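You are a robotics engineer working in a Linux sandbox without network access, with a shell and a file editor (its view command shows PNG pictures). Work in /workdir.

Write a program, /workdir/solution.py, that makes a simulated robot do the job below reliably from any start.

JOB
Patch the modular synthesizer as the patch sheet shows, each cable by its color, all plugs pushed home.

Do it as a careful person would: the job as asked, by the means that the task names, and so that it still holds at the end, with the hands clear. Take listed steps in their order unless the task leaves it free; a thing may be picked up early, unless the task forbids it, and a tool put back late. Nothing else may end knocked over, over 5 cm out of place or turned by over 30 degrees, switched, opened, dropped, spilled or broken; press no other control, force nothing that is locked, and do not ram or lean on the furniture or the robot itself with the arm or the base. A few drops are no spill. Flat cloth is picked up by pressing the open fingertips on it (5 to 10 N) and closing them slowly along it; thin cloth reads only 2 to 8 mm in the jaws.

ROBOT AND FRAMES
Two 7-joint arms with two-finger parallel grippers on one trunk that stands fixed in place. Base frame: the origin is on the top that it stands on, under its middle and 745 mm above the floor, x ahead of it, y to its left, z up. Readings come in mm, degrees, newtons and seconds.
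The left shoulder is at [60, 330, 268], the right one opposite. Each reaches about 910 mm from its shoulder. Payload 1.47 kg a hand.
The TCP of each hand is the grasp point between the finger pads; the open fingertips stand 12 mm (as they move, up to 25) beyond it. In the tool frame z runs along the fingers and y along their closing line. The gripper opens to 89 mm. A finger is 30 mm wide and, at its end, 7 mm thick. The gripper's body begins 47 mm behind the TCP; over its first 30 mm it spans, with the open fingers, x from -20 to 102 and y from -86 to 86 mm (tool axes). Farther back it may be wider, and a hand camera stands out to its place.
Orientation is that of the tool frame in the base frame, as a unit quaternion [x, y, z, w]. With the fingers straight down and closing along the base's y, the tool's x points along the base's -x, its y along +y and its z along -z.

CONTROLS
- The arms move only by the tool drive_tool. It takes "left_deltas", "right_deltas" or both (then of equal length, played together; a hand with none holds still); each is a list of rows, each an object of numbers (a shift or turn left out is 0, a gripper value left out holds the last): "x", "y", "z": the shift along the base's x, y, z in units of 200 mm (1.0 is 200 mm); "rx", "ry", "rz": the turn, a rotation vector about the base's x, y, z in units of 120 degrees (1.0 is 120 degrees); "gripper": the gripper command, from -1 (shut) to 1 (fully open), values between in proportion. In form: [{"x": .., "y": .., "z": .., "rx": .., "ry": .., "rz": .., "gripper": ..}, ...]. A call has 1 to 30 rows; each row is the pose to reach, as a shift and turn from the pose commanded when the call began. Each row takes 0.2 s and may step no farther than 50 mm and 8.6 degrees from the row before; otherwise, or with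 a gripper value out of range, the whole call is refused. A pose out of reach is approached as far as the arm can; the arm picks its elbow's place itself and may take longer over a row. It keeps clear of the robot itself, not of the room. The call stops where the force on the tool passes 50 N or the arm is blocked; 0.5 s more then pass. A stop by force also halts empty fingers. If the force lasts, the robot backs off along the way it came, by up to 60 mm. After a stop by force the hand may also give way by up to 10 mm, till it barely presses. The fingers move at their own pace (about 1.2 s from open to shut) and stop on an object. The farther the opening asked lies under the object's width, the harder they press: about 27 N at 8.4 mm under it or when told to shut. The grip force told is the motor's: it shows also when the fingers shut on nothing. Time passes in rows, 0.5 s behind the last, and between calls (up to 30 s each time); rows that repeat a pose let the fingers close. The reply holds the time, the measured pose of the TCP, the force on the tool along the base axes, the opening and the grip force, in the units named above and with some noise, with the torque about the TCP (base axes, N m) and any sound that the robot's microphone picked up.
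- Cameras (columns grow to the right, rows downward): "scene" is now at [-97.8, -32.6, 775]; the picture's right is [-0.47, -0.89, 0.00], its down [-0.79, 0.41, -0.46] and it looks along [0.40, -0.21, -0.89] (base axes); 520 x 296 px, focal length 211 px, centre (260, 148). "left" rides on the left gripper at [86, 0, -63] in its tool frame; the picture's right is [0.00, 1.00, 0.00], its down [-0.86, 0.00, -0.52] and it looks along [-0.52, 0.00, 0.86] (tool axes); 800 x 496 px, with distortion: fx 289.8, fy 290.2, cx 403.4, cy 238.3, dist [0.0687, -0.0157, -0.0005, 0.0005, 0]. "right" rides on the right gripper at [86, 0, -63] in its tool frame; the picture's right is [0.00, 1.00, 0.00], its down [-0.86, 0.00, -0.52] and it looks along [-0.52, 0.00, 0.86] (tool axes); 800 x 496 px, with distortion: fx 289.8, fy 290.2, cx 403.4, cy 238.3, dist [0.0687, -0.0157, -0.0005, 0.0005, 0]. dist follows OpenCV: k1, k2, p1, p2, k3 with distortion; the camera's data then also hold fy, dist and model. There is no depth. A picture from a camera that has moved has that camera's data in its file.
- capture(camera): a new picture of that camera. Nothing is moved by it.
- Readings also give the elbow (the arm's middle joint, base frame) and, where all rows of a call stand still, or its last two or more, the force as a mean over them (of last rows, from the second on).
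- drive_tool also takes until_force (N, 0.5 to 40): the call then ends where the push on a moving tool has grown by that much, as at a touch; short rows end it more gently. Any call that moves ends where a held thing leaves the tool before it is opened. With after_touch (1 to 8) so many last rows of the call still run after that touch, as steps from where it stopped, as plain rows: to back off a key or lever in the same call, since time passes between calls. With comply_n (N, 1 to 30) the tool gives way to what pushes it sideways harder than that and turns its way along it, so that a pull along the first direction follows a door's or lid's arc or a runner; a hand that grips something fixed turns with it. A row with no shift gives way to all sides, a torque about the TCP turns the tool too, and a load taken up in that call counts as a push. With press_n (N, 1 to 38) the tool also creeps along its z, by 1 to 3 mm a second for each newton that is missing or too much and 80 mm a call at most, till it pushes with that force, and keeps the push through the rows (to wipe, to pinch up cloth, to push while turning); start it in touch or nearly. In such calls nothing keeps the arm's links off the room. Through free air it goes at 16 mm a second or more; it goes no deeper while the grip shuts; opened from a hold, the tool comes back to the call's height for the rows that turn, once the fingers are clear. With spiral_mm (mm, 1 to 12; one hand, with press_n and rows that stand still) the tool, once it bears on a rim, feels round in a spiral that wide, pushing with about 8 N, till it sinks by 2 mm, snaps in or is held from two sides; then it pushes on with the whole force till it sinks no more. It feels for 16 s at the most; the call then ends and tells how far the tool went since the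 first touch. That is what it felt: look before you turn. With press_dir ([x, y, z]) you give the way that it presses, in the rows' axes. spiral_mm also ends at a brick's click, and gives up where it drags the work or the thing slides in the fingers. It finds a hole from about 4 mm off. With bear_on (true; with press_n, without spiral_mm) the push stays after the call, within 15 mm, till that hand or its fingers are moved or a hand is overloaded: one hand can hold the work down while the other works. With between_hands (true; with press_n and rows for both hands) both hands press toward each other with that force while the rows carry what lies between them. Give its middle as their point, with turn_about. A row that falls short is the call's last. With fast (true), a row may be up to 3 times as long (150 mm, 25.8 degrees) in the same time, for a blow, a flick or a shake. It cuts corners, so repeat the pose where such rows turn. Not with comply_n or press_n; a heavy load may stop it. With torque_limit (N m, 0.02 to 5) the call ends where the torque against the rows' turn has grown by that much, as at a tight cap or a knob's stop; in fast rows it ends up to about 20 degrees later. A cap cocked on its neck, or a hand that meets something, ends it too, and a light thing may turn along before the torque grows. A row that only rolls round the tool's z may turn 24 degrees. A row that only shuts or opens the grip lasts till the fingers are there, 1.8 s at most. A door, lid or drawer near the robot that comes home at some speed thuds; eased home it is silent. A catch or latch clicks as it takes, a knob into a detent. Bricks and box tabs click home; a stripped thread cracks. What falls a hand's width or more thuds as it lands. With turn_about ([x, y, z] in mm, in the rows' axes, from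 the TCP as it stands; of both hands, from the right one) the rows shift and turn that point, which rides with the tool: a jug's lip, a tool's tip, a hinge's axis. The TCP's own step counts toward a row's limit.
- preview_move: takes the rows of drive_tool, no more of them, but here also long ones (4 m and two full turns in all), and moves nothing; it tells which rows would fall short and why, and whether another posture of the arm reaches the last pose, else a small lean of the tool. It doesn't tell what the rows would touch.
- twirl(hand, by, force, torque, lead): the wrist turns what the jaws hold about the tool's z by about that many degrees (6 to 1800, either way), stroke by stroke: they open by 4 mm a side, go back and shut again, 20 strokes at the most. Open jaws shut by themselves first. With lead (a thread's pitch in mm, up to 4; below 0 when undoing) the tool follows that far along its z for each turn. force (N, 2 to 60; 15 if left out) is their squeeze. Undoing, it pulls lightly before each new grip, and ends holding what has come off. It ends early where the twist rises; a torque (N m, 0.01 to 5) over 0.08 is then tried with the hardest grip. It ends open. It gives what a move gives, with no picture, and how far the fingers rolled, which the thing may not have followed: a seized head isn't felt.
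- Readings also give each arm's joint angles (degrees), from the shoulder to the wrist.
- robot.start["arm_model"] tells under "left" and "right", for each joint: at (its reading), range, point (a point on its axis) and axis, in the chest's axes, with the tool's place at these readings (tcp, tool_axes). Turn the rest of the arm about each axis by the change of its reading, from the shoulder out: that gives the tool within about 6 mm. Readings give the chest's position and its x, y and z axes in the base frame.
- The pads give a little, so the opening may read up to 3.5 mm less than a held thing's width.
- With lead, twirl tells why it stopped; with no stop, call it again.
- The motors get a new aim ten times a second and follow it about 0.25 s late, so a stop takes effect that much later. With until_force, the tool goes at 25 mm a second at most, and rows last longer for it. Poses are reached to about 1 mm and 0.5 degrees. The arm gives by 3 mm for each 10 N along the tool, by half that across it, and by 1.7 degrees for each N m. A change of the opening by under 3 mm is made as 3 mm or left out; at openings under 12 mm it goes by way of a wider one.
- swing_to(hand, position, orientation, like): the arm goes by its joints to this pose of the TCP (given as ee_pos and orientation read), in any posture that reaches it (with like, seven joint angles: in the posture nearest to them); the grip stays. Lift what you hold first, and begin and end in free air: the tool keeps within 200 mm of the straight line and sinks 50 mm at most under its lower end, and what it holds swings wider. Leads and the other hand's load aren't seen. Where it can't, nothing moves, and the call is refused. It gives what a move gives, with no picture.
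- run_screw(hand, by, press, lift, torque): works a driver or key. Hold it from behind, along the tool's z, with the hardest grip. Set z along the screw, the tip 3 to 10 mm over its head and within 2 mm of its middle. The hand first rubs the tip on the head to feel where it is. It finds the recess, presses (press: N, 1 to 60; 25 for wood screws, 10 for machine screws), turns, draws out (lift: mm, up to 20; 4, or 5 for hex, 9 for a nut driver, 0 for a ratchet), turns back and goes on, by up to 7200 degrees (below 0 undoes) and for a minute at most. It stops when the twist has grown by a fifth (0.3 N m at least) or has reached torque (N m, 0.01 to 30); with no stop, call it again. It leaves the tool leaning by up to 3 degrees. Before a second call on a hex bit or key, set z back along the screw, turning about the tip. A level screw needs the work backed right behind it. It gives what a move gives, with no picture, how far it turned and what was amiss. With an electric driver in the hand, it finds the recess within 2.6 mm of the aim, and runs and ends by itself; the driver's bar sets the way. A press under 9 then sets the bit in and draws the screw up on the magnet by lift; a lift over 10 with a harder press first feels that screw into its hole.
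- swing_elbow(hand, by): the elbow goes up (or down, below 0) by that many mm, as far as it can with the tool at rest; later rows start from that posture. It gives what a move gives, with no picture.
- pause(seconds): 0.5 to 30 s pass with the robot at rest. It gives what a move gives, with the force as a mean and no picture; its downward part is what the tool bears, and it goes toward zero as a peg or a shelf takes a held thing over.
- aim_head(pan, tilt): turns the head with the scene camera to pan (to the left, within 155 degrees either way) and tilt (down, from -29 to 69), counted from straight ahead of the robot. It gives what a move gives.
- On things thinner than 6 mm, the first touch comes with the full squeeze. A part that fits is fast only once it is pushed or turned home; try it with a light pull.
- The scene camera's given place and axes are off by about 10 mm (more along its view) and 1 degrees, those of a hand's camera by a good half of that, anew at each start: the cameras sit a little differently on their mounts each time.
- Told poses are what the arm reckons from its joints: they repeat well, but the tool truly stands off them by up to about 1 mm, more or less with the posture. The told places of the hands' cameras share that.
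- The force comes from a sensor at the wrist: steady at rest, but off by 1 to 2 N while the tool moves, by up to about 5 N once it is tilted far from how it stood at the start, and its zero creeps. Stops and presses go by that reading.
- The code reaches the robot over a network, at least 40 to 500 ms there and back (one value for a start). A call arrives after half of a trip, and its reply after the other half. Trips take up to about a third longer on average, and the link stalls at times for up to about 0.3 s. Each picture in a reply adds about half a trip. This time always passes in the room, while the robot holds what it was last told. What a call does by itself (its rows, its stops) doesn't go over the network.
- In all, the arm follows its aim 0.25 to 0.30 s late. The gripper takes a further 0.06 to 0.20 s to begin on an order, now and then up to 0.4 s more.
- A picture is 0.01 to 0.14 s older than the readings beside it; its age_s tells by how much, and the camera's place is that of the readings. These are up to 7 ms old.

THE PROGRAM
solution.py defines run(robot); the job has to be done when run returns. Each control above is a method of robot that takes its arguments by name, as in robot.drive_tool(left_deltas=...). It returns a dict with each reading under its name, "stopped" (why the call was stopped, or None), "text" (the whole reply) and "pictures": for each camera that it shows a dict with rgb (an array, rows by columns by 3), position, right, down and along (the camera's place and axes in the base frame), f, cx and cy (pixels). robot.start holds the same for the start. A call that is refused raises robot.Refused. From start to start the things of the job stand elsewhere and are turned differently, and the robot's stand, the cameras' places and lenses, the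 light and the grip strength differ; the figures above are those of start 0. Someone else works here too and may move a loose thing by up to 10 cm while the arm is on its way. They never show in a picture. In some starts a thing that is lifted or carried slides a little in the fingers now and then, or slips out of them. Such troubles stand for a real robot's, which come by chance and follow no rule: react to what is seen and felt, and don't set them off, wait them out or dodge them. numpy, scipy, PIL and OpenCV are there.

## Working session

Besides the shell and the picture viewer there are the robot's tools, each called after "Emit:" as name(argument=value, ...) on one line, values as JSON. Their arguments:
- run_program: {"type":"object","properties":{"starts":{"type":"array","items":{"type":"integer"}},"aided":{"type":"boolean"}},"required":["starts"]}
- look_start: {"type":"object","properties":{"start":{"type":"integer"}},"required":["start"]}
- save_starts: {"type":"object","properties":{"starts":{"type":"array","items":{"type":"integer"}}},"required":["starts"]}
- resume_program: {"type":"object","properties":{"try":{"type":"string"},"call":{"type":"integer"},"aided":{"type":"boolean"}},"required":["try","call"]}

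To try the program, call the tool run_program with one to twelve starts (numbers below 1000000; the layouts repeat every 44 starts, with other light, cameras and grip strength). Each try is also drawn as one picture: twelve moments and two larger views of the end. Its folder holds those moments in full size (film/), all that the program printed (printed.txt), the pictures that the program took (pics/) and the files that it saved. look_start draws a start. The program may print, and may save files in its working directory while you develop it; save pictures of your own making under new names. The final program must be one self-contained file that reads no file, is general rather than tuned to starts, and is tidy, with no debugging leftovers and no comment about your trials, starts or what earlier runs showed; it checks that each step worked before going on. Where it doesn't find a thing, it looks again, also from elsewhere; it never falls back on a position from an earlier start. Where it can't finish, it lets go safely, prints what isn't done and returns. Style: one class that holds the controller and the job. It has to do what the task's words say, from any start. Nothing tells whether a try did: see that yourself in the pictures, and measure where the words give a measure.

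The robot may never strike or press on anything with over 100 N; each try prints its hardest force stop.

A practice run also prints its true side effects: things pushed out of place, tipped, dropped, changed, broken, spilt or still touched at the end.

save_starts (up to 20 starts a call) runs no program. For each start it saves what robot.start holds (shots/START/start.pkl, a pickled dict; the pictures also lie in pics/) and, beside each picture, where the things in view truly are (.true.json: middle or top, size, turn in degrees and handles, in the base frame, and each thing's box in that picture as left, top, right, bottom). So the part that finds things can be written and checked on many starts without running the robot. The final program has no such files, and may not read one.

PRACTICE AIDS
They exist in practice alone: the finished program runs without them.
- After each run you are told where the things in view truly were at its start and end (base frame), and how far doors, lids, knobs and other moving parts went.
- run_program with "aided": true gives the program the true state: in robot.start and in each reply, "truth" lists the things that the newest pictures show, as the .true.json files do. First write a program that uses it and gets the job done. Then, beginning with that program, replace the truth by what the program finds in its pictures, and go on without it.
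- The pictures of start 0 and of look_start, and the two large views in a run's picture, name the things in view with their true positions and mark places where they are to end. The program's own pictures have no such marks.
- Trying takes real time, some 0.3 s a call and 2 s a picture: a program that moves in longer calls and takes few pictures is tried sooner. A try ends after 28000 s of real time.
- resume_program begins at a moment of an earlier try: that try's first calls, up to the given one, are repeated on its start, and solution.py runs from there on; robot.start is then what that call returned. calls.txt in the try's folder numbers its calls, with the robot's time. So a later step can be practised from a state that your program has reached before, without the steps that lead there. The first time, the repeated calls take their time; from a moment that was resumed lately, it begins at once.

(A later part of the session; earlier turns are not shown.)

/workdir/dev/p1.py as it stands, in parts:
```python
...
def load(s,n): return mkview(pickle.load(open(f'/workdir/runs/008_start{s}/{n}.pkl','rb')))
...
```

```bash
cd /workdir; sed -n 1010,1500p dev/core.py
```

```text
        A lean counts only if the plug, once turned by it, agrees with the views.
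        """
        def seen(front, axis):
            for _ in range(2):
                ahead, aside, lean = see_pin(views, pose[:3] + axes @ front, axes @ axis, self.off_centre)
                front = front + ahead * axis
            return front, aside, lean

        held, pose = self.held, self.pose()
        axes = tool_axes(pose)
        front, aside, lean = seen(*held.as_taken)
        held.front, held.axis = front, held.as_taken[1]
        if lean is not None and abs(lean) > 4.5:
            axis = turn(0, lean) @ held.axis
            front, _, lean = seen(front + 19 * (axis - held.axis), axis)
            if lean is not None and abs(lean) < 6:
                held.front, held.axis = front, axis
        unsure = lean is None or abs(lean) >= 6
        if (after_miss and unsure) or not 0 < held.axis[0] < np.sin(np.radians(56)):
            raise RuntimeError(f"the {held.colour} plug may have turned in the fingers")
        self.off_centre.append(aside)

    def hanging_tip(self):
        """Where the tip of the cable's other plug hangs, from the TCP of the upright hand."""
        axes = tool_axes(make_pose([0, 0, 0], self.panel.yaw, 0))
        leaving = -axes @ self.held.axis
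        drop = CABLE + PIN + BARREL + BOOT - 10 - 0.32 * np.degrees(np.arcsin(leaving[2]))
        side = -np.sign(self.held.axis[0]) * axes[:, 0]
        return axes @ boot_end(self.held) + 30 * side - drop * UP

    def lay_out(self, other_end, station):
        """Lift the cable till it hangs free and lay its other plug down at the station."""
        here = self.pose()
        top = make_pose([max(other_end[0], 230), other_end[1], HANG_Z], here[3], 0)
        self.move(make_pose([*here[:2], TRAVEL_Z], *here[3:5]), top, tolerance=40, until_force=7)
        self.check_hold()
        over, near, *poses = self.laying_poses(station, self.hanging_tip())
        self.move(over, stride=25, tolerance=40)
        self.unwind()
        self.check_hold()
        self.note_laid(station)
        self.move(near, stride=12, tolerance=15)
        self.move(*poses, stride=14, tolerance=15)
        self.rests[self.held.colour] = poses[-1]
        self.check_hold()

    def note_laid(self, station):
        self.last_seen[self.held.colour] = in_plane(self.panel, self.lying(station).front).imag
        self.poor_stations.append(station.tip)

    def carry(self, jack, other_jack):
        """Bring the cable's second plug to its jack, leaving the slack away from the other jacks."""
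        here = self.pose()
        ends = JACKS[[jack, other_jack]]
        between = 1j * ends.imag.mean()
        in_front = ends.real.min() < 0
        near = on_plane(self.panel, ends[1])[:2]
        pull = (near - here[:2]) * max(1 - 190 / np.linalg.norm(near - here[:2]), 0)
        x, y, _ = on_plane(self.panel, between + (0 if in_front else 80))
        turning = [max(x, self.shoulder[0] + 205), y, 250]
        self.move(make_pose([*here[:2], max(here[2], 125)], *here[3:5]),
                  make_pose([*(here[:2] + pull), TRAVEL_Z], *here[3:5]),
                  make_pose(turning, here[3], 0), until_force=7, tolerance=15)
        if in_front:
            slack = ((between - 70, 215, 30), (1j * ends[0].imag - 70, 165, 30))
        else:
            slack = ((between + 130, 190, 10), (ends[0] + 85, 165, 18))
        poses = [make_pose([*on_plane(self.panel, spot)[:2], z], self.panel.yaw, tilt)
                 for spot, z, tilt in slack]
        self.move(make_pose(turning, self.panel.yaw, 0), *poses, stride=20, tolerance=15)
        self.check_hold()

    def let_go(self):
        self.grip(PLUG_OPENING)
        self.held = None
        pose = self.pose()
        self.move(pose + [*(-25 * tool_axes(pose)[:, 2] + 30 * UP), 0, 0, 0], stride=15, tolerance=10)

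    def put_down(self):
        """Lower the held plug till it or the fingers touch something, and let go of it."""
        for _ in range(4):
            pose = self.pose()
            if self.feel(raised(pose, max(-150, pad_reach(pose[4]) - pose[2])), 3.0, stride=5):
                self.nudge(UP)
                break
        self.let_go()

    def aim(self, view, jack):
        """Where the view shows the jack to be, going by its neighbours if it is covered."""
        frame = plane(on_plane(self.panel, JACKS[jack]), self.panel.yaw)
        marks = find_rings(view, frame, lattice(62, 112, 0.25)) + JACKS[jack]
        offsets = [(abs(spot - JACKS[jack]), mark - spot) for spot in JACKS for mark in marks
                   if abs(mark - spot) < 6]
        if not offsets:
            return frame.origin
        weights = [1 / (distance + 8) ** 2 for distance, _ in offsets]
        return on_plane(frame, np.average([offset for _, offset in offsets], weights=weights))

    def cover(self, views, point):
        """The spots round the jack on which all views show a cable."""
        spots = lattice(14, 14, 1.0)
        points = on_plane(plane(point, self.panel.yaw), spots, 2.0)
        shown = np.fmin.reduce([sample(view, vividness(view), points) for view in views])
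        return spots[(shown > 0.5) & (abs(spots) < 14)]

    def rake(self, jack, point, yaw, spots):
        """Sweep a cable that lies on the spots away from the jack with the pin, each time another way."""
        def pose_at(spot):
            return self.upright_pose(on_plane(frame, spot, PIN + 1), yaw)

        def has_room(spots):
            return ((self.ground(on_plane(frame, spots), 6, self.plugged) <= PANEL_Z).all()
                    and all(self.is_clear(pose_at(spot), 1, PANEL_Z + 1, self.plugged) for spot in spots))

        frame = plane(point, self.panel.yaw)
        way = np.sqrt(-np.sum((spots - spots.mean()) ** 2) + 1e-6)
        way *= (np.sign((spots.mean() / way).real) or 1) / abs(way) * (-1) ** (self.rakes[jack] // 2)
        swerves = np.exp(1j * np.radians([0, 25, -25, 50, -50, 70, -70, 90, -90]) * (-1) ** self.rakes[jack])
        self.rakes[jack] += 1
        bend = 11 * way
        ends = [bend + length * way * swerve for length in (36, 24, 12) for swerve in swerves]
        end = next((end for end in ends if has_room(np.linspace(bend, end, 7)[1:])), 14 * way)
        start = pose_at(spots.mean() - 9 * way)
        self.move(raised(start, 15), raised(start, 5), stride=10)
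        self.feel(raised(start, -4), 2.5, stride=1.5)
        lift = self.pose()[2] + 1.2 - start[2]
        self.nudge(1.2 * UP)
        if not self.feel(raised(pose_at(bend), lift), 3.0):
            self.feel(raised(pose_at(end), lift), 3.0)
        self.move(raised(self.pose(), 22), stride=10)

    def sight_jack(self, jack, after_miss):
        """Bring the held plug over the jack and clear that; give the pose that would seat the plug."""
        def over(point):
            return self.clear_pose(jack, lambda yaw: self.upright_pose(point + UNSEATED * UP, yaw))[3]

        for sweep in range(5):
            point = on_plane(self.panel, JACKS[jack])
            yaw = over(point)
            aside = np.copysign(20, self.pose()[1] - point[1]) * turn(yaw)[:, 1]
            views = []
            for share, height, tilt in ((1, 55, 18), (0.5, 45, 12), (-0.4, 34, 24), (0, 24, 30)):
                pose = self.upright_pose(point + (PIN + height) * UP + share * aside, yaw)
                self.move(make_pose(pose[:3], yaw, tilt), stride=15, tolerance=8)
                views.append(self.look())
            self.check_hold()
            if self.track_panel(views[0]):
                self.move(raised(self.pose(), 40))
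                continue
            self.see_held(views, after_miss)
            point = self.aim(views[-1], jack)
            spots = self.cover(views, point)
            if (abs(spots) < 5.5).sum() <= 6 or sweep == 4:
                return self.upright_pose(point, over(point))
            self.rake(jack, point, over(point), spots)
        raise RuntimeError("the synthesizer doesn't stay in place")

    def set_pin(self, jack, seated, offset):
        """Lower the pin that far off the jack and feel round for it; tell whether it is in.

        A pin that is in resists being moved sideways even when it no longer presses down.
        """
        def depth():
            self.note_snap(jack)
            return seated[2] + PIN - self.pose()[2]

        seated = drawn_back(seated, offset)
        self.move(raised(seated, PIN + 10), raised(seated, PIN + 4), stride=10)
        unloaded = self.force()[2]
        if not self.feel(raised(seated, -4), 5.0, stride=1.2):
            return False
        if -2.5 < depth() < 4.5:
            self.drive([{}] * 3, press_n=7, press_dir=[0, 0, -1], spiral_mm=3.5)
        if not 4.5 <= depth() < PIN + 4:
            return False
        self.nudge(0.3 * max(self.force()[2] - unloaded, 0) * UP)
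        aside = turn(seated[3])[:, 1]
        forces = []
        for shift in (2, -4, 2):
            self.nudge(shift * aside)
            forces.append(self.force() @ aside)
        return forces[1] - forces[0] > 4.3

    def plug_in(self, jack):
        """Set the held plug's pin into the jack, as far as it goes with a light push.

        The camera sees least well how far the tip is from it, so the search goes that way.
        """
        for misses, offset in enumerate((0, -3, 3, 0)):
            is_in = self.set_pin(jack, self.sight_jack(jack, misses > 0), offset)
            self.check_hold()
            if is_in:
                self.plugged[jack] = self.held.colour
                self.grip(PLUG_OPENING)
                self.held = None
                return
            self.move(raised(self.pose(), 25), stride=10)
        self.balks[jack] += 1
        raise RuntimeError(f"the pin doesn't find {JACK_NAMES[jack]}")

    def note_snap(self, jack):
        if "snap" in str(self.reading.get("heard")):
            self.snapped.add(jack)

    def pinch(self, jack, height):
        """Shut the fingertips, at that height, on the plug in the jack; give their opening."""
        def pose_at(yaw):
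            return self.bringing([0, 0, PAD_END], make_pose(point, yaw, 28))

        point = on_plane(self.panel, JACKS[jack], height)
        lead = 0 if np.linalg.norm(pose_at(self.pose()[3])[:3] - self.pose()[:3]) < 45 else 22
        pose = self.clear_pose(jack, pose_at, lead)
        self.balks[jack] += 1
        if lead:
            self.grip(PLUG_OPENING + 5)
            self.travel(raised(drawn_back(pose, lead), 45))
            self.move(drawn_back(pose, lead), stride=10, until_force=6)
        self.move(pose, stride=6, until_force=6)
        self.balks[jack] -= 1
        self.grip(0)
        if self.reading["right_opening"] < 2:
            self.note_empty(jack)
            self.vain_pushes[jack] += 1
            raise RuntimeError(f"there is no plug in {JACK_NAMES[jack]}")
        return self.reading["right_opening"]

    def push_home(self, jack):
        """Shut the fingers on the plug's boot and push till it has snapped in and goes no farther.

        The arm gives way sideways under the push, which would jam the pin, so it is steered back.
        """
        boot = BARREL + 5 + (0 if jack in self.snapped else UNSEATED)
        unloaded = self.force()
        if self.pinch(jack, boot) > 8.6:
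            self.grip(PLUG_OPENING)
            self.pinch(jack, boot + 5)
        self.vain_pushes[jack] += 1
        start, sliding, enough = self.pose(), 0.0, FIRM_PUSH
        middle = start[:2].copy()
        for _ in range(22):
            middle += 0.12 * (self.force() - unloaded)[:2]
            stopped = self.nudge([*(0.8 * (middle - self.pose()[:2])), -2.0])["stopped"]
            sliding = max(sliding, self.force()[2])
            if jack not in self.snapped:
                self.note_snap(jack)
                enough = min(sliding + 10, FIRM_PUSH) if jack in self.snapped else FIRM_PUSH
            if self.force()[2] > enough or stopped or self.pose()[2] < start[2] - 22:
                break
        self.nudge(self.force()[2] * (0.25 * UP + 0.1 * turn(start[3])[:, 0]))
        self.let_go()
        # A cable may hide the barrel's foot, so a plug that snapped and was pushed again may seem higher.
        if not self.is_seated(jack, 3.5 if jack in self.snapped and self.vain_pushes[jack] > 1 else 1.2):
            raise RuntimeError(f"the plug in {JACK_NAMES[jack]} isn't home")
        self.home.add(jack)
        self.vain_pushes[jack] = 0

    def is_seated(self, jack, allowed):
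        """See from the side whether the barrel is that near to the panel; if it is hidden, go by ear."""
        point = on_plane(self.panel, JACKS[jack])
        gaps = []
        for aside in (0, 28, -28):
            spot = JACKS[jack] + 25 + 1j * aside
            self.travel(make_pose(on_plane(self.panel, spot, 95), self.panel.yaw, 35))
            plug = self.fit_standing([self.look()], self.plugged[jack], jack)
            if plug.quality > 0.75:
                gaps.append(plug.front[2] - point[2])
                if gaps[-1] < allowed:
                    return True
        if gaps and min(gaps) > 4:
            self.snapped.discard(jack)
        return not gaps and jack in self.snapped

    def draw_out(self, jack):
        """Take the plug out of the jack again."""
        self.pinch(jack, 16)
        front = on_plane(self.panel, JACKS[jack], 0 if jack in self.snapped else UNSEATED)
        self.note_held(self.plugged[jack], front, -UP)
        self.move(raised(self.pose(), 30), stride=4, tolerance=8)
        self.check_hold()
        self.note_empty(jack)

    def lift_over(self, colour, cables):
        """Swing the cable's loop over its plugs like a skipping rope, as far as it goes without a pull."""
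        def fits(pose):
            x, y, z = ((strands - pose[:3]) @ tool_axes(pose)).T
            under_fingers = (abs(x) < PAD_HALF_WIDTH + 2) & (abs(abs(y) - 19) < 7) & (z < PAD_END + 2)
            return (under_fingers.sum() < 8 and self.wound(pose) is not None
                    and self.is_clear(pose, 4, 0, self.plugged) and self.reachable(*self.route(pose)))

        strands = np.concatenate(list(cables.values()))
        one, other = on_plane(self.panel, JACKS[sorted(self.patch[colour])], BARREL + BOOT)
        back = unit(np.cross(one - other, UP))
        back *= np.sign(back[0])
        options = [(point, self.bringing([0, 0, 14], make_pose(point, yaw, 30)))
                   for point in sorted(cables[colour][::5], key=lambda point: point @ back)
                   if all(np.linalg.norm(point - missed) > 12 for missed in self.missed)
                   for yaw in (0, 20, -20, 40, -40, 60, -60)]
        point, pose = next(((point, pose) for point, pose in options if fits(pose)), (None, None))
        if pose is None:
            raise RuntimeError(f"the {colour} cable can't be taken")
        self.missed.append(point)
        self.grip(PLUG_OPENING + 11)
        self.travel(pose - [*(55 * tool_axes(pose)[:, 2]), 0, 0, 0])
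        self.move(pose, stride=6, tolerance=8, until_force=5)
        self.grip(0)
        if self.reading["right_opening"] < 1.5:
            raise RuntimeError(f"the {colour} cable isn't in the fingers")
        inward = np.array([back, UP]).T @ (np.array([back, UP]) @ (one - point))
        swing = [inward + 0.8 * np.linalg.norm(inward) * (np.sin(angle) * UP - np.cos(angle) * back)
                 for angle in np.radians([45, 90, 120, 145])]
        with suppress(RuntimeError):
            self.move(*(pose + [*shift, 0, 0, 0] for shift in swing), stride=4, until_force=2.5)
        self.let_go()

    # ---- the job

    def find_station(self, colour, jacks):
        station = self.plan_station(self.overview(), colour, jacks)
        if station.tip is None:
            raise RuntimeError(f"there is no room for the {colour} cable")
        return station

    def first_end(self, colour):
        """Take either plug, lay the other one out, and set the first into its jack."""
        station = self.find_station(colour, self.patch[colour])
        for plugs in self.find_plugs(colour, 6):
            choice = self.choose(plugs, PATCHING_GRASPS) or self.choose(plugs, CARRYING_GRASPS)
            if choice:
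                break
        else:
            raise RuntimeError(f"no {colour} plug can be taken")
        plug, grasp = choice
        self.take(plug, grasp)
        self.lay_out(next((other.front for other in plugs if other is not plug), plug.front), station)
        if grasp in PATCHING_GRASPS:
            self.plug_in(station.jack)
            self.let_go()
        else:
            self.put_down()

    def second_end(self, colour, jack, first_jack):
        """Patch the cable's loose plug; if it lies badly, lay it out anew."""
        plugs = next(filter(None, self.find_plugs(colour, 2)), [])
        if choice := self.choose(plugs, PATCHING_GRASPS):
            self.take(*choice)
            self.poor_stations = []
            self.rests[colour] = self.pose()
            self.carry(jack, first_jack)
            self.plug_in(jack)
            self.push_home(jack)
        elif not self.move_aside(colour, plugs, first_jack):
            station = self.find_station(colour, self.patch[colour])
            self.draw_out(first_jack)
            self.lay_out(plugs[0].front if plugs else self.pose()[:3], station)
            self.plug_in(station.jack)
            self.let_go()

    def move_aside(self, colour, plugs, jack):
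        """Carry the loose plug of a cable that is in the jack to a station; tell whether it went."""
        station = self.find_station(colour, [jack])
        goals = {grasp: self.grasp_pose(self.lying(station), grasp) for grasp in CARRYING_GRASPS}
        choice = self.choose(plugs, [grasp for grasp, goal in goals.items() if goal is not None])
        if choice:
            self.take(*choice)
            self.note_laid(station)
            self.travel(raised(goals[choice[1]], 25), until_force=7)
            self.put_down()
        return bool(choice)

    def advance(self, colour):
        """Take the next step with the cable."""
        first, second = sorted(self.patch[colour],
                               key=lambda jack: (jack not in self.plugged, jack not in self.home))
        if first not in self.plugged:
            self.first_end(colour)
        elif second not in self.plugged:
            self.second_end(colour, second, first)
        else:
            if self.vain_pushes[second] >= 2:
                self.vain_pushes[second] = 0
                self.draw_out(second)
                self.plug_in(second)
            self.push_home(second)

    def free_foot(self):
        """Lift away what hangs against the right arm's foot. That calls for a new look at the plugs."""
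        def hangs_there(points):
            return (np.linalg.norm((points - self.shoulder)[:, :2], axis=1) < FOOT_RADIUS + 10).sum() > 10

        lifted = None
        for _ in range(4):
            cables = self.cables_at_foot()
            stray = next((colour for colour, points in cables.items() if hangs_there(points)), None)
            if stray is None:
                break
            self.attempt(self.lift_over, stray, cables)
            lifted = stray
        if lifted:
            raise RuntimeError(f"the {lifted} cable hung against the arm")

    def inspect(self, allowed):
        """Look at every plug once more, since work on the other cables may have lifted it."""
        for jack in sorted(self.home, key=lambda jack: JACKS[jack].imag):
            if not self.is_seated(jack, allowed):
                self.home.discard(jack)

    def attempt(self, step, *arguments):
        """Take the step; if it goes wrong, say so and free the hand. Tell whether it went well."""
        try:
            step(*arguments)
            return True
        except (RuntimeError, ValueError, self.robot.Refused) as trouble:
            print(f"Setback: {trouble}.")
        for remedy in (self.release, self.rise):
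            try:
                remedy()
            except (RuntimeError, self.robot.Refused) as trouble:
                print(f"Setback: {trouble}.")
        return False

    def release(self):
        """Lay a held plug down, if it can be done where that cable's loose end last had room."""
        held, self.held = self.held, None
        if held is not None and 3 < self.reading["right_opening"] < 11.5:
            if held.colour in self.rests:
                with suppress(RuntimeError):
                    self.travel(self.rests.pop(held.colour), until_force=7, tolerance=15)
            self.put_down()
        self.grip(PLUG_OPENING)

    def rise(self):
        pose = self.pose()
        self.move(make_pose([*pose[:2], max(pose[2], TRAVEL_Z)], *pose[3:5]), tolerance=50)

    def is_done(self, colour):
        return self.home.issuperset(self.patch[colour])

    def run(self):
        if not all(any(self.attempt(step) for _ in range(3)) for step in (self.read_sheet, self.calibrate)):
            print("Not done: no cable is patched.")
            return
        # From the panel's middle outward, and a front jack before plugs stand behind it.
        order = sorted(self.patch, key=lambda colour: min(abs(jack.imag) + jack.real / 2
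                                                          for jack in JACKS[self.patch[colour]]))
        for allowed in (2.0, 2.0, 3.5):
            for colour, _ in product(order, range(10)):
                if not self.is_done(colour):
                    self.attempt(self.advance, colour)
            checks = [self.attempt(self.inspect, allowed), self.attempt(self.free_foot),
                      self.attempt(self.overview)]
            if all(checks) and all(map(self.is_done, order)):
                print("All cables are patched and pushed home.")
                return
        print("Not done: the patch hasn't passed its last check.")
        for colour in order:
            for jack in set(self.patch[colour]) - self.home:
                print(f"Not done: the {colour} cable isn't home in {JACK_NAMES[jack]}.")


def run(robot):
    Patcher(robot).run()
```

```bash
cd /workdir; grep -n "^ *#5\(39\|40\|41\|42\|43\|44\) " runs/031_start47/log.txt | cut -c1-900; cat dev/log.py; cat dev/l.sh
```

```text
719:   #539 t968 r8 [ 292.4 -553.   185.1] [-0.1  0.1  0.1] F [ 0.1 -0.3  0. ] o 19.5 q [-126, 100, 123, 141, -69, 118, 17]   
720:   #540 t970 r1 [ 292.3 -553.3  185. ] [0.  0.1 0. ] F [ 0.1 -0.3  0.1] o 88.8 q [-126, 100, 123, 141, -69, 118, 17]   
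721:   #541 t972 r0 [ 211.2 -437.2  141. ] [74.6 69.4 51.9] F [2.8 0.8 0.5] o 88.8 q [-58, 28, 56, 135, -32, 113, -10] {'hand': 'right', 'position': [292.3, -553.3, 185.0], 'orientation': [1.0, 0.0, -0.001, 0.0], 'like': [np.float64(-43.85649843069913), -15, 0, 141.1, 0, 117.9, np.float64(-43.85649843069913)]} stopped the force on the tool passed its limit at 101 N (the readings are from after the stop); the commanded  
722:   #542 PIC 103 right
723:   #543 t978 r22 [ 264.1 -528.   230.1] [37.   0.8  0.1] F [0.1 0.1 0.5] o 88.8 q [-34, -38, -8, 149, -6, 69, -75]   
724:   #544 t980 r8 [ 255.9 -617.9  199.2] [-0.  -0.2  0.2] F [ 0.  -0.2  0.5] o 88.8 q [-46, -22, -9, 143, -4, 58, -53]   


import pickle as _pk, traceback as _tb, time as _time
np.set_printoptions(suppress=True, linewidth=220, precision=1)
_LOG = open('log.txt', 'w')
def _log(*a): print(*a, file=_LOG, flush=True)
def _short(v):
    if isinstance(v, SimpleNamespace):
        return '{' + ' '.join(f'{k}={_short(x)}' for k, x in vars(v).items() if k in ('colour', 'front', 'axis', 'quality', 'views', 'change', 'origin', 'yaw', 'tip', 'way', 'floor', 'jack', 'cost')) + '}'
    if isinstance(v, np.ndarray): return str(np.round(v, 3).tolist()) if v.shape == (3,) and abs(np.linalg.norm(v) - 1) < 1e-3 else str(v)
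    if isinstance(v, (list, tuple)): return '(' + ', '.join(map(_short, v)) + ')'
    if isinstance(v, complex): return f'{v:.1f}'
    if isinstance(v, float): return f'{v:.2f}'
    return str(v)
class _Robot:
    def __init__(s, r): s.r = r; s.Refused = r.Refused; s.start = r.start; s.n = 0; s.pics = 0; s.last = r.start; s.truth = None
    def __getattr__(s, name):
        def call(**k):
            rep = getattr(s.r, name)(**k); s.n += 1
            if name == 'capture':
                s.pics += 1; s.truth = rep.get('truth')
                _log(f'   #{s.n} PIC {s.pics} {k["camera"]}')
                _pk.dump(dict({a: b for a, b in rep['pictures'][k['camera']].items() if a != 'rgb'}, truth=s.truth, state={a: b for a, b in s.last.items() if a not in ('pictures', 'arm_model', 'truth')}), open(f'p{s.n}.pkl', 'wb'))
            elif name == 'preview_move':
                if 'short' in rep['text']: _log(f'   #{s.n} preview', rep['text'][29:130])
            else:
                s.last = rep
                if rep['time_s'] > _TMAX: raise KeyboardInterrupt('time')
                h = 'left' if 'left_deltas' in k else 'right'
                e = Rotation.from_matrix(Rotation.from_quat(rep[h + '_orientation']).as_matrix() * [1, -1, -1]).as_euler('ZYX', degrees=True)
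                _log(f'   #{s.n} t{rep["time_s"]:.0f} {h[0]}{len(k.get(h+"_deltas",[]))}', np.array(rep[h + '_ee_pos']), e, 'F', np.array(rep[h + '_contact_force']), 'o', rep[h + '_opening'], 'q', np.round(rep[h + '_joint angles']).astype(int).tolist(), {a: b for a, b in k.items() if 'deltas' not in a} or '', (rep['stopped'] or '').replace('stopped in row', 'STOP').replace('(right hand): ', '')[:110], rep.get('heard') or '')
            return rep
        return call
def _traced(name):
    f = getattr(Patcher, name)
    def g(s, *a, **k):
        if name in _ENTER: _log('>', name, _short([x for x in a if not hasattr(x, 'rgb') and not (isinstance(x, list) and x and hasattr(x[0], 'rgb')) and not (isinstance(x, np.ndarray) and x.dtype == complex)]))
        if name == 'see_held': _Q[1] = []
        r = f(s, *a, **k)
        if name == 'track_panel':
            if r: _log('!! panel moved', _short(s.panel))
            return r
        if name != 'see_held' and (r is not None or name not in _ENTER): _log('<', name, '' if name == 'overview' else (len(r), int((abs(r) < 7).sum())) if name == 'cover' else _short(r))
        if name == 'calibrate': _log('  panel', _short(s.panel), 'mount', np.round(s.mount['right'], 2).tolist(), 'white', s.white['right'].round(2).tolist())
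        if name == 'overview': _log('  seen', {c: int(y) for c, y in s.last_seen.items()})
        if name == 'take': _log('  held', _short(s.held))
        if name == 'see_held': _log('< see_held', _short(SimpleNamespace(colour=s.held.colour, front=s.pose()[:3] + tool_axes(s.pose()) @ s.held.front, axis=tool_axes(s.pose()) @ s.held.axis, quality=_Q[0])), 'raw lean ' + ','.join('%.0f' % x for x in _Q[1]) + ' y %.1f' % s.off_centre[-1])
        if name in ('pick_out', 'see_held', 'is_seated') and s.robot.truth:
            c = a[1] if name == 'pick_out' else s.held.colour if s.held else s.plugged.get(a[0])
            _log('  truth', [(t['centre'], t['yaw'], t['tilt']) for t in s.robot.truth if t['name'] == f'{c} synth plug'])
        return r
    setattr(Patcher, name, g)
_ENTER = ('advance', 'set_pin', 'take', 'lay_out', 'carry', 'plug_in', 'release', 'push_home', 'rake', 'draw_out', 'put_down', 'take_cable', 'note_empty', 'move_aside', 'free_foot', 'inspect')
for _n in _ENTER + ('calibrate', 'overview', 'pick_out', 'plan_station', 'see_held', 'aim', 'is_seated', 'cover', 'track_panel'):
    if hasattr(Patcher, _n): _traced(_n)
_fp = fit_plug
def fit_plug(views, colour, front, axis, sigma, **k):
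    r = _fp(views, colour, front, axis, sigma, **k)
    if len(views) == 1 and sigma[-1] != 0.5: _log('  fit', _short(r))
    return r
_Q = [0, []]; _pl = see_pin
def see_pin(*a):
    r = _pl(*a); _Q[1].append(99 if r[2] is None else r[2]); _Q[0] = r[0]
    return r
def print(*a, _p=print, **k):
    _p(*a, **k)
    if 'file' not in k: _p('!!', *a, file=_LOG, flush=True)
    _N[0] += 'file' not in k and 'Setback' in str(a)
    if 'file' not in k and _N[0] > _MAX: raise KeyboardInterrupt('too many setbacks')
_N = [0]; _MAX = 12; _TMAX = 2600
def run(robot):
    p = Patcher(_Robot(robot))
    try: p.run()
    except KeyboardInterrupt as e: _log('ABORT', e)
    except Exception:
        _log(_tb.format_exc()); raise
    finally:
        _pk.dump({k: v for k, v in vars(p).items() if k in ('mount', 'white', 'panel', 'sheet', 'patch', 'plugged')}, open('state.pkl', 'wb'))
_caf = Patcher.cables_at_foot
def _caf2(s):
    r = _caf(s); _pk.dump(r, open(f'cables{s.robot.n}.pk', 'wb'))
    _log('  foot', {c: (int((d < 90).sum()), int(np.sort(d)[10])) for c, q in r.items() if len(d := np.linalg.norm((q - s.shoulder)[:, :2], axis=1)) > 10})
    return r
Patcher.cables_at_foot = _caf2
#!/bin/bash
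# l.sh run from to  : calls with numbers in range, with trace lines
awk -v a=$2 -v b=$3 '/^   #/{n=substr($1,2)+0} n>=a&&n<=b' /workdir/runs/$1/log.txt | sed -e 's/  */ /g' -e 's/\[ /[/g' -e 's/ change=\[[^]]*\]//g' | { if [ -z "$Q" ]; then sed -e 's/ q \[[^]]*\]//'; else cat; fi; } | cut -c1-${W:-200}
```

```bash
cd /workdir; grep -l "'like'" runs/*/log.txt | wc -l; grep -B1 "'like'" runs/*/log.txt | sed -e 's/  */ /g' -e "s/{'hand.*]}//" -e 's/F \[[^]]*\]//' | cut -c1-190
```

```text
21
runs/015_start0/log.txt- #323 t596 r4 [279.7 136.9 185.2] [-0.1 -0.1 0.2]  o 88.7 q [-52, -29, 108, 109, 30, 64, 43] 
runs/015_start0/log.txt: #324 t600 r0 [279.8 136.3 185.1] [-0.2 0.2 0.2]  o 88.7 q [64, 11, 1, 111, 0, 58, 65]  
--
runs/015_start2/log.txt- #277 t527 r4 [ 245. -763.1 200.5] [-0.1 0. 0.1]  o 88.8 q [32, -28, -90, 118, -31, 66, -44] 
runs/015_start2/log.txt: #278 t530 r0 [ 245.4 -763.6 200.2] [-0.3 0.1 0.2]  o 88.8 q [-49, 2, -18, 119, 1, 59, -67]  
--
runs/017_start12/log.txt- #291 t558 r4 [ 296.7 -695.9 185.4] [-0.3 0.3 -0.1]  o 88.8 q [33, -34, -80, 126, -38, 66, -28] 
runs/017_start12/log.txt: #292 t561 r0 [ 296.2 -695.8 184.6] [-0.3 0.3 -0.5]  o 88.8 q [-54, -4, -2, 129, -1, 55, -56]  
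--
runs/017_start12/log.txt- #359 t666 r4 [279.9 106. 184.7] [-0.3 -0. -0.2]  o 88.4 q [-47, -21, 105, 116, 23, 61, 47] 
runs/017_start12/log.txt: #360 t669 r0 [279.8 106.2 184.8] [-0.3 0.3 -0.2]  o 88.4 q [58, 6, 5, 117, 0, 57, 64]  
--
runs/017_start12/log.txt- #393 t748 r4 [ 297.1 -700.8 185.1] [ 0.2 0.5 -0.2]  o 88.4 q [34, -36, -81, 125, -39, 68, -27] 
runs/017_start12/log.txt: #394 t751 r0 [ 297.2 -700.4 185. ] [ 0.3 0.3 -0.2]  o 88.4 q [-55, -3, -2, 128, -1, 55, -57]  
--
runs/017_start14/log.txt- #216 t413 r4 [304.8 92.1 184.7] [-0.1 0.1 -0.2]  o 88.8 q [-48, -27, 99, 116, 30, 64, 38] 
runs/017_start14/log.txt: #217 t416 r0 [304.5 92. 184.5] [-0.3 0.2 -0.2]  o 88.8 q [56, 6, 4, 117, 0, 57, 60]  
--
runs/017_start8/log.txt- #455 t976 r1 [ 280. -545.4 269.9] [-0.1 -0.2 0.2]  o 88.9 q [-134, 80, 131, 134, -52, 110, 11] 
runs/017_start8/log.txt: #456 t981 r0 [ 280. -545.4 270.1] [-0.1 -0.1 0.1]  o 88.9 q [-12, -38, -26, 140, -16, 76, -29]  
--
runs/018_start7/log.txt- #143 t244 r4 [296.9 83.6 185.3] [-0. -0.1 0.2]  o 88.5 q [-44, -57, 82, 115, 57, 82, 20] 
runs/018_start7/log.txt: #144 t247 r0 [296.8 83.5 185. ] [0. 0. 0.2]  o 88.5 q [47, 4, 13, 120, -1, 56, 61]  
--
runs/020_start10/log.txt- #615 t1155 r1 [ 280. -493.6 185.3] [-0.1 0.1 -0. ]  o 88.9 q [-125, 101, 126, 149, -63, 118, 27] 
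runs/020_start10/log.txt: #616 t1159 r0 [ 280. -493.4 185.7] [-0.1 -0.2 0. ]  o 88.9 q [-82, -50, 41, 155, 32, 70, -66]  
--
runs/020_start11/log.txt- #310 t604 r4 [ 314.3 -708.2 185.4] [0. 0.3 0.3]  o 88.8 q [38, -6, -93, 124, -7, 57, -51] 
runs/020_start11/log.txt: #311 t606 r0 [ 314.7 -708.5 185.2] [0. 0.5 0.2]  o 88.8 q [-11, 1, -45, 124, 0, 56, -56]  
--
runs/020_start11/log.txt- #399 t782 r4 [ 314.3 -708.1 185.4] [-0.1 0.1 0.1]  o 88.8 q [36, -7, -91, 124, -8, 56, -50] 
runs/020_start11/log.txt: #400 t785 r0 [ 314.4 -708.3 185.9] [-0.1 -0. -0.1]  o 88.8 q [-29, 0, -27, 124, 0, 56, -56]  
--
runs/020_start11/log.txt- #726 t1386 r4 [280.6 94.9 185. ] [0. 0.1 0. ]  o 88.8 q [-40, -37, 91, 117, 40, 69, 33] 
runs/020_start11/log.txt: #727 t1388 r0 [281.2 94.6 184.2] [0.1 0.1 0. ]  o 88.8 q [62, 4, 1, 119, 0, 56, 62]  
--
runs/020_start11/log.txt- #767 t1485 r4 [ 313.9 -707.3 184.6] [-0.1 0. 0. ]  o 88.3 q [36, -13, -89, 124, -15, 57, -44] 
runs/020_start11/log.txt: #768 t1487 r0 [ 314.1 -706.8 184.2] [-0.1 0. 0.1]  o 88.3 q [-43, 0, -13, 124, 0, 56, -56]  
--
runs/020_start13/log.txt- #312 t605 r4 [ 320.9 -696.1 185. ] [ 0.3 0.3 -0.2]  o 88.8 q [39, -30, -84, 124, -34, 64, -29] 
runs/020_start13/log.txt: #313 t608 r0 [ 321.4 -696.2 184.9] [ 0.6 0.5 -0.2]  o 88.8 q [-50, -1, -4, 125, -1, 56, -54]  
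--
runs/020_start13/log.txt- #440 t849 r1 [ 312.7 -576.7 269.9] [-0.1 -0.2 -0.2]  o 88.8 q [106, 27, -155, 133, 12, 72, -55] 
runs/020_start13/log.txt: #441 t853 r0 [ 313. -577.1 269.3] [ 0.1 -0.2 -0. ]  o 88.8 q [-43, -24, -1, 134, 0, 70, -44]  
--
runs/020_start13/log.txt- #492 t960 r4 [280.4 59.1 185.2] [0.1 0.3 0.1]  o 88.8 q [-36, -48, 81, 122, 50, 76, 23] 
runs/020_start13/log.txt: #493 t962 r0 [280.7 58.9 185.2] [-0.2 0.5 0.2]  o 88.8 q [56, -1, 4, 126, 1, 56, 60]  
--
runs/021_start16/log.txt- #579 t1128 r4 [283.7 65.9 184.4] [0. 0.3 0.5]  o 88.7 q [152, -16, -88, 124, -18, 58, 74] 
runs/021_start16/log.txt: #580 t1130 r0 [284.1 66. 184.2] [-0.1 0.3 0.5]  o 88.7 q [68, 0, -8, 125, 1, 55, 60]  
--
runs/021_start18/log.txt- #539 t1031 r1 [ 298.2 -525.7 185.4] [0. 0. 0.1]  o 88.7 q [-124, 100, 124, 144, -67, 117, 22] 
runs/021_start18/log.txt: #540 t1036 r0 [ 298.2 -525.5 185.5] [0.1 0.1 0.1]  o 88.7 q [12, -43, -46, 150, -32, 67, -12]  
--
runs/021_start21/log.txt- #567 t977 r4 [ 280.3 -725.4 184.9] [-0.3 0.3 -0. ]  o 88.5 q [35, -37, -84, 122, -40, 68, -30] 
runs/021_start21/log.txt: #568 t979 r0 [ 279.9 -725.7 184.5] [-0.2 0.3 0.1]  o 88.5 q [-52, 0, -8, 125, 0, 56, -60]  
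--
runs/023_start16/log.txt- #318 t581 r4 [ 304.9 -702.7 185. ] [0.5 0. 0. ]  o 88.7 q [33, -23, -84, 125, -27, 61, -37] 
runs/023_start16/log.txt: #319 t584 r0 [ 304.7 -703. 184.9] [ 0.5 -0.1 -0.1]  o 88.7 q [-50, -2, -7, 126, 0, 55, -57]  
--
runs/023_start16/log.txt- #522 t928 r4 [282. 101.1 185.3] [-0.1 0.5 -0. ]  o 88.7 q [-44, -27, 98, 116, 30, 64, 41] 
runs/023_start16/log.txt: #523 t931 r0 [281.9 100.5 184.8] [-0.2 0.6 -0. ]  o 88.7 q [60, 5, 3, 118, 0, 57, 63]  
--
runs/023_start16/log.txt- #564 t1022 r4 [ 304.5 -704.1 185.1] [ 0. 0. -0.1]  o 88.7 q [36, -32, -83, 124, -36, 65, -30] 
runs/023_start16/log.txt: #565 t1025 r0 [ 304.9 -704.1 184.9] [0.2 0.1 0.1]  o 88.7 q [-53, -1, -4, 126, 0, 56, -57]  
--
runs/023_start22/log.txt- #517 t918 r4 [279.8 109.8 185.8] [ 0.1 -0.1 0.1]  o 88.3 q [-48, -20, 106, 116, 23, 60, 47] 
runs/023_start22/log.txt: #518 t921 r0 [279.9 109.8 185.6] [-0. -0.2 0.1]  o 88.3 q [62, 6, 1, 116, 0, 57, 64]  
--
runs/023_start22/log.txt- #668 t1186 r4 [244.9 91.5 199.8] [-0.3 -0.1 0. ]  o 88.3 q [-25, -9, 88, 122, 11, 59, 58] 
runs/023_start22/log.txt: #669 t1189 r0 [244.7 91.9 199.7] [-0.3 -0.2 -0.1]  o 88.3 q [48, 0, 19, 122, 0, 58, 67]  
--
runs/023_start24/log.txt- #144 t248 r4 [306. 91.6 185.1] [0.1 0.3 0.1]  o 89.0 q [-47, -55, 85, 113, 56, 82, 21] 
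runs/023_start24/log.txt: #145 t251 r0 [305.8 91.7 185. ] [0. 0.5 0.1]  o 89.0 q [58, 6, 1, 117, 0, 57, 59]  
--
runs/023_start24/log.txt- #628 t1105 r4 [270.1 74.7 200.3] [-0.1 0.1 0.2]  o 89.0 q [160, -46, -81, 119, -47, 76, 98] 
runs/023_start24/log.txt: #629 t1108 r0 [270. 74.8 200.3] [0.1 0.2 0.2]  o 89.0 q [63, -1, -1, 123, 0, 58, 62]  
--
runs/024_start24/log.txt- #144 t246 r4 [306.9 92.2 185.4] [0.1 0.1 0. ]  o 88.3 q [-48, -57, 84, 112, 57, 83, 20] 
runs/024_start24/log.txt: #145 t249 r0 [306.7 92.2 184.9] [ 0.1 0.1 -0.1]  o 88.3 q [58, 6, 2, 117, 0, 57, 60]  
--
runs/024_start24/log.txt- #262 t483 r1 [ 294. -544.7 270.2] [-0.1 0.3 -0.2]  o 88.3 q [108, 35, -156, 138, 14, 75, -56] 
runs/024_start24/log.txt: #263 t488 r0 [ 294.2 -544.3 269.9] [-0.2 0.5 -0. ]  o 88.3 q [-42, -31, 0, 139, -1, 73, -42]  
--
runs/024_start24/log.txt- #526 t953 r4 [269.9 74.1 200.4] [ 0.2 0.1 -0.2]  o 89.0 q [-27, -15, 85, 122, 17, 61, 49] 
runs/024_start24/log.txt: #527 t956 r0 [269.6 74.5 200.2] [ 0.2 0.1 -0.3]  o 89.0 q [50, -1, 12, 122, 0, 59, 62]  
--
runs/024_start28/log.txt- #147 t240 r4 [300.3 83.6 184.9] [-0.3 -0.1 0.2]  o 88.7 q [-43, -28, 94, 118, 32, 64, 37] 
runs/024_start28/log.txt: #148 t243 r0 [300.1 83.7 184.6] [-0.5 -0.2 0.5]  o 88.7 q [56, 4, 3, 120, 0, 56, 60]  
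--
runs/024_start30/log.txt- #149 t257 r4 [279.6 97.4 185. ] [-0.2 -0.1 0. ]  o 88.7 q [-41, -46, 87, 115, 48, 74, 28] 
runs/024_start30/log.txt: #150 t260 r0 [279.8 96.9 184.9] [0. 0.1 0. ]  o 88.7 q [61, 5, 2, 119, 0, 57, 63]  
--
runs/025_start53/log.txt- #566 t1150 r4 [306.4 122.7 184.8] [-0.2 0.1 -0.1]  o 88.6 q [-54, -32, 105, 109, 34, 66, 38] 
runs/025_start53/log.txt: #567 t1153 r0 [306.8 123.2 184.7] [-0.1 0.1 -0.1]  o 88.6 q [60, 11, 2, 110, 0, 59, 62]  
--
runs/031_start47/log.txt- #540 t970 r1 [ 292.3 -553.3 185. ] [0. 0.1 0. ]  o 88.8 q [-126, 100, 123, 141, -69, 118, 17] 
runs/031_start47/log.txt: #541 t972 r0 [ 211.2 -437.2 141. ] [74.6 69.4 51.9]  o 88.8 q [-58, 28, 56, 135, -32, 113, -10]  stopped the force on the tool passed its limit at 101 N (the readin
--
runs/031_start55/log.txt- #571 t1040 r4 [ 313.4 -707.9 184.9] [ 0.1 -0.2 -0.2]  o 88.8 q [33, -7, -88, 124, -8, 56, -50] 
runs/031_start55/log.txt: #572 t1042 r0 [ 313.5 -707.7 184.3] [ 0. 0. -0.3]  o 88.8 q [-36, 0, -20, 125, 0, 55, -56]  
```

```bash
cd /workdir; Q=1 W=150 dev/l.sh 031_start47 470 541 | grep -v PIC | sed -e 's/F \[[^]]*\]//' | cut -c1-140; python3 - <<'E'
import pickle,glob
f=sorted(glob.glob('/workdir/shots/*/start.pkl'))[0]
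s=pickle.load(open(f,'rb'))
import pprint; pprint.pprint(s['arm_model']['right'],width=200,compact=True)
E
```

```text
 #470 t840 r4 [280.2 -390.7 157. ] [-1.7 28.2 -0.1]  o 18.9 q [-28, -19, 17, 147, 0, 79, -12] 
 #471 t842 r3 [282.4 -392.1 150.2] [-1.7 35. 0.1]  o 18.9 q [-28, -11, 18, 142, -3, 83, -9] 
 fit {colour=pink front=[257.6 -391.9 55.7] axis=[-0.001, -0.0, -1.0] views=1 quality=0.99112}
< is_seated True
 truth [([256.0, -390.0, 65.0], -99.0, 0)]
> advance (pink)
> push_home (0)
 #473 t843 r1 [282.2 -392.1 149.9] [-1.7 35. 0.1]  o 24.0 q [-28, -11, 18, 142, -3, 83, -9] 
 #474 t846 r9 [298.6 -134.8 158.1] [-1.5 28.1 -0.4]  o 24.0 q [-12, -8, 41, 135, 18, 78, 20] 
 #475 t848 r5 [298.4 -135.3 113.6] [-1.8 27.9 0.3]  o 24.0 q [-12, -2, 41, 139, 17, 68, 21] {'until_force': 6} 
 #476 t850 r4 [277.4 -134.9 113.5] [-1.3 27.8 0. ]  o 24.0 q [-11, -6, 42, 142, 20, 68, 20] {'until_force': 6} 
 #477 t851 r1 [276.9 -134.8 113.3] [-1.4 27.9 0. ]  o 5.7 q [-11, -6, 42, 142, 20, 69, 20] 
 #478 t852 r1 [277.3 -134.6 113.3] [-1.3 28. 0. ]  o 5.7 q [-11, -6, 42, 142, 20, 69, 20] 
 #479 t853 r1 [277.5 -134.3 112.6] [-1.3 28. 0. ]  o 5.7 q [-11, -6, 42, 142, 20, 68, 20] 
 #480 t854 r1 [277.7 -134.6 111.7] [-1.4 28. 0.3]  o 5.7 q [-11, -6, 42, 142, 20, 68, 20] 
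 #481 t854 r1 [277. -135.2 109. ] [-1.4 28. 0.3]  o 5.7 q [-11, -6, 42, 142, 20, 68, 20] 
 #482 t855 r1 [276.4 -134.8 107.8] [-1.4 28. 0.3]  o 5.7 q [-11, -6, 42, 143, 20, 67, 20] snap
 #483 t856 r1 [276.9 -134.7 107.2] [-1.4 28.1 0.3]  o 6.0 q [-11, -5, 42, 142, 20, 67, 20] 
 #484 t857 r1 [277.1 -134.6 106.9] [-1.3 28.1 0.4]  o 6.0 q [-11, -5, 42, 142, 20, 67, 20] 
 #485 t858 r1 [277.3 -134.6 106.4] [-1.2 28.2 0.5]  o 6.0 q [-11, -5, 42, 142, 20, 67, 20] 
 #486 t858 r1 [277.1 -135.1 106.7] [-1.2 28. 0.5]  o 6.0 q [-11, -5, 42, 143, 20, 67, 19] 
 #487 t860 r1 [277.2 -135.1 106.9] [-1.2 28. 0.5]  o 18.9 q [-11, -5, 41, 143, 20, 67, 19] 
 #488 t862 r4 [287.7 -137.3 155.6] [-1.4 27.9 0.1]  o 18.9 q [-11, -10, 39, 138, 20, 77, 19] 
 #489 t863 r3 [289.7 -136.8 150.4] [-1.4 35.3 0.2]  o 18.9 q [-11, -2, 38, 133, 17, 81, 21] 
 fit {colour=pink front=[264.7 -136.2 55.6] axis=[0.0, 0.006, -1.0] views=1 quality=0.963215}
< is_seated True
 truth [([263.0, -134.0, 65.0], 81.0, 1)]
> advance (green)
 #491 t865 r7 [307.1 -43.6 270.1] [-0.1 -0.5 0. ]  o 18.9 q [-5, -29, 46, 129, 21, 74, 30] 
 #492 t867 r1 [306.9 -43.9 269.5] [-0.1 -0.5 0. ]  o 88.8 q [-5, -29, 46, 129, 21, 74, 30] 
 #494 t870 r9 [299.8 -313.4 270.3] [-0. 0.2 -0.1]  o 88.8 q [-9, -49, 9, 149, 7, 81, -4] 
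 #496 t872 r9 [292.7 -562.8 269.8] [0. -0.1 -0.1]  o 88.8 q [-21, -31, -20, 137, -11, 73, -35] 
< overview 
 seen {'pink': -88, 'blue': 38, 'red': 5, 'yellow': -106, 'green': 386}
< plan_station {tip=-66.0-324.0j way=1.0+0.0j floor=9.00 jack=14 cost=9.10}
 #498 t879 r17 [308.7 -7.8 185.7] [-0.1 0.1 0.3]  o 88.8 q [-3, -15, 53, 134, 15, 56, 40] 
 #500 t880 r4 [275.3 56.6 200.2] [0.1 -0.1 -0.3]  o 88.8 q [-6, -8, 65, 125, 8, 59, 54] 
 #502 t882 r4 [312.5 121.5 184. ] [-0.1 0.2 0.2]  o 88.8 q [5, 22, 62, 110, -22, 61, 76] 
< pick_out ({colour=green front=[203.3 105.2 14. ] axis=[-1.0, 0.022, -0.0] views=3 quality=0.9812927}, {colour=green front=[202.3 71.3 14. 
 truth [([213.0, 106.0, 14.0], -92.0, 90), ([212.0, 72.0, 14.0], -91.0, 90)]
> take ({colour=green front=[203.3 105.2 14. ] axis=[-1.0, 0.022, -0.0] views=3 quality=0.9812927}, (30, 30, 0, False, 3.00))
 #505 t888 r1 [312.2 121.2 184.1] [-0.1 0.2 0.2]  o 31.5 q [5, 22, 62, 110, -21, 61, 76] 
 #506 t893 r22 [269.2 111.5 230.1] [141.5 -0.1 -0.3]  o 31.5 q [-12, 38, 93, 110, -39, 76, -48] 
 #507 t897 r16 [233.4 104.6 70.8] [178.9 -60.3 0.1]  o 31.5 q [-6, 86, 78, 96, -26, 84, -101] 
 fit {colour=green front=[203.5 105.3 14. ] axis=[-1.0, 0.022, -0.0] views=1 quality=0.9920297}
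 fit {colour=green front=[237.8 104.6 14. ] axis=[1.0, -0.016, 0.0] views=1 quality=0.82357025}
 #509 t899 r1 [233.2 104.5 70.6] [178.9 -60.1 0.1]  o 18.9 q [-6, 86, 78, 96, -26, 84, -101] 
 #510 t900 r2 [233.3 104.9 46.1] [178.7 -60.1 0.2]  o 18.9 q [-5, 87, 76, 95, -28, 82, -102] 
 #511 t902 r10 [234.7 104.9 34.8] [178.7 -60.1 0.2]  o 18.9 q [-4, 88, 74, 94, -28, 82, -103] {'until_force': 3.0} STOP 10 the force on
 #512 t903 r1 [233.7 104.1 35.7] [178.9 -59.7 -0.4]  o 18.9 q [-5, 88, 75, 95, -28, 81, -103] 
 #513 t905 r1 [233.6 104.3 35.6] [179. -59.7 -0.6]  o 9.6 q [-5, 88, 75, 95, -28, 81, -103] 
 #514 t906 r3 [233.9 104.4 65.8] [179. -59.7 -0.6]  o 9.6 q [-6, 86, 77, 96, -26, 82, -102] 
 held {colour=green front=[-4. 0. 37.2] axis=[0.504, -0.0, 0.864]}
> lay_out ([202.3 71.3 14. ], {tip=-66.0-324.0j way=1.0+0.0j floor=9.00 jack=14 cost=9.10})
 #515 t924 r12 [230.3 70.6 504.9] [178.9 0. 0.3]  o 9.6 q [2, 28, 102, 64, -32, 119, -89] {'until_force': 7} 
 #516 t929 r22 [234.2 -465.1 504.6] [42.2 -0.4 -0.2]  o 9.6 q [-97, 66, 160, 93, -36, 146, 1] 
 #517 t932 r7 [238.5 -635.2 504.8] [-1.8 0.5 0.3]  o 9.6 q [-108, 63, 148, 75, -61, 148, 2] 
 #518 t935 r9 [236.4 -635.7 401.9] [-1.3 -0.2 0. ]  o 9.6 q [-112, 82, 148, 101, -61, 143, 9] 
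 #519 t940 r22 [378.1 -572.7 200.6] [-1.8 -0. -0.2]  o 9.6 q [-106, 99, 124, 126, -77, 123, 22] 
 #520 t942 r4 [380.1 -520.2 185.2] [-1.8 -0. -0.2]  o 9.6 q [-107, 98, 120, 133, -74, 118, 29] 
> plug_in (14)
 #521 t945 r11 [238. -483.5 154.2] [14. 18.1 0.7]  o 9.6 q [-118, 100, 120, 148, -60, 131, 23] 
 #523 t946 r1 [234.6 -473.5 144.3] [13.1 12.2 -0.3]  o 9.6 q [-125, 102, 121, 154, -62, 126, 20] 
 #525 t947 r2 [230.3 -455.7 133. ] [13.4 24.1 0. ]  o 9.6 q [-117, 93, 115, 151, -58, 126, 28] 
 #527 t948 r1 [232.7 -463.9 122.9] [13.1 29.8 -0.2]  o 9.6 q [-113, 89, 110, 148, -59, 127, 28] 
< see_held {colour=green front=[211.4 -469. 92.7] axis=[0.009, -0.001, -1.0] quality=-0.03} raw lean 0,1 y 1.6
 truth [([212.0, -469.0, 103.0], 114.0, 1), ([198.0, -642.0, 14.0], -24.0, 90)]
< aim [211. -470.4 55.1]
< cover (5, 0)
> set_pin (14, [232. -463.2 85.2 13.4 30.3 0. ], 0)
 #529 t950 r3 [231.1 -463.1 104.5] [13.9 30.2 0.2]  o 9.6 q [-114, 91, 106, 149, -62, 127, 28] 
 #530 t952 r20 [231.4 -462.6 98.1] [13.9 30.1 0.3]  o 9.6 q [-114, 91, 105, 149, -64, 126, 28] {'until_force': 5.0} STOP 8 the force on
 #531 t959 r3 [229.6 -463.6 91. ] [14.8 30.9 0. ]  o 9.6 q [-114, 91, 104, 150, -65, 126, 27] {'press_n': 7, 'press_dir': [0, 0, -1],
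 #532 t960 r1 [229.6 -463.6 91. ] [14.8 30.9 0. ]  o 9.6 q [-114, 91, 104, 150, -65, 126, 27] 
 #533 t960 r1 [229.6 -463.3 91. ] [14.7 30.9 -0.2]  o 9.6 q [-114, 90, 104, 150, -65, 126, 27] 
 #534 t961 r1 [229.7 -464.1 91.1] [15.1 30.7 0.6]  o 9.6 q [-114, 91, 104, 150, -65, 126, 26] 
 #535 t962 r1 [229.7 -463.9 91. ] [15. 30.9 0.2]  o 9.6 q [-114, 90, 104, 150, -65, 126, 27] 
< set_pin True
 #536 t963 r1 [229.7 -463.8 91. ] [15. 30.9 0.2]  o 19.5 q [-114, 90, 104, 150, -65, 126, 27] 
 #537 t964 r1 [229.7 -463.9 91. ] [15. 30.9 0.2]  o 19.5 q [-114, 90, 104, 150, -65, 126, 27] 
 #538 t966 r4 [242.5 -460. 142.5] [15. 30.9 0.2]  o 19.5 q [-110, 87, 112, 144, -56, 128, 28] 
> advance (green)
 #539 t968 r8 [292.4 -553. 185.1] [-0.1 0.1 0.1]  o 19.5 q [-126, 100, 123, 141, -69, 118, 17] 
 #540 t970 r1 [292.3 -553.3 185. ] [0. 0.1 0. ]  o 88.8 q [-126, 100, 123, 141, -69, 118, 17] 
 #541 t972 r0 [211.2 -437.2 141. ] [74.6 69.4 51.9]  o 88.8 q [-58, 28, 56, 135, -32, 113, -10] {'hand': 'right', 'position': [292.3, -
{'at': [-87.14, -14.46, -1.43, 108.13, -0.34, 86.33, 91.51],
 'axis': [[0.0, 0.0, 1.0], [0.9988, 0.0499, 0.0], [-0.0125, 0.2494, 0.9683], [0.9997, 0.0257, 0.0062], [0.026, -0.9976, -0.064], [0.9997, 0.026, 0.0004], [0.0003, 0.0, -1.0]],
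 'point': [[60.0, -330.0, 0.0], [60.0, -330.0, 0.0], [56.4, -256.9, 283.7], [57.6, -307.7, 296.9], [66.1, -654.4, 352.3], [66.1, -654.4, 352.3], [68.1, -730.4, 255.3]],
 'range': [[-175.0, 175.0], [-116.0, 118.0], [-175.0, 175.0], [-3.0, 181.0], [-175.0, 175.0], [-95.0, 178.0], [-175.0, 175.0]],
 'slides': [False, False, False, False, False, False, False],
 'tcp': [68.2, -730.4, 105.5],
 'tool_axes': [[-1.0, 0.0004, -0.0004], [0.0004, 1.0, 0.0], [0.0003, 0.0, -1.0]]}
```

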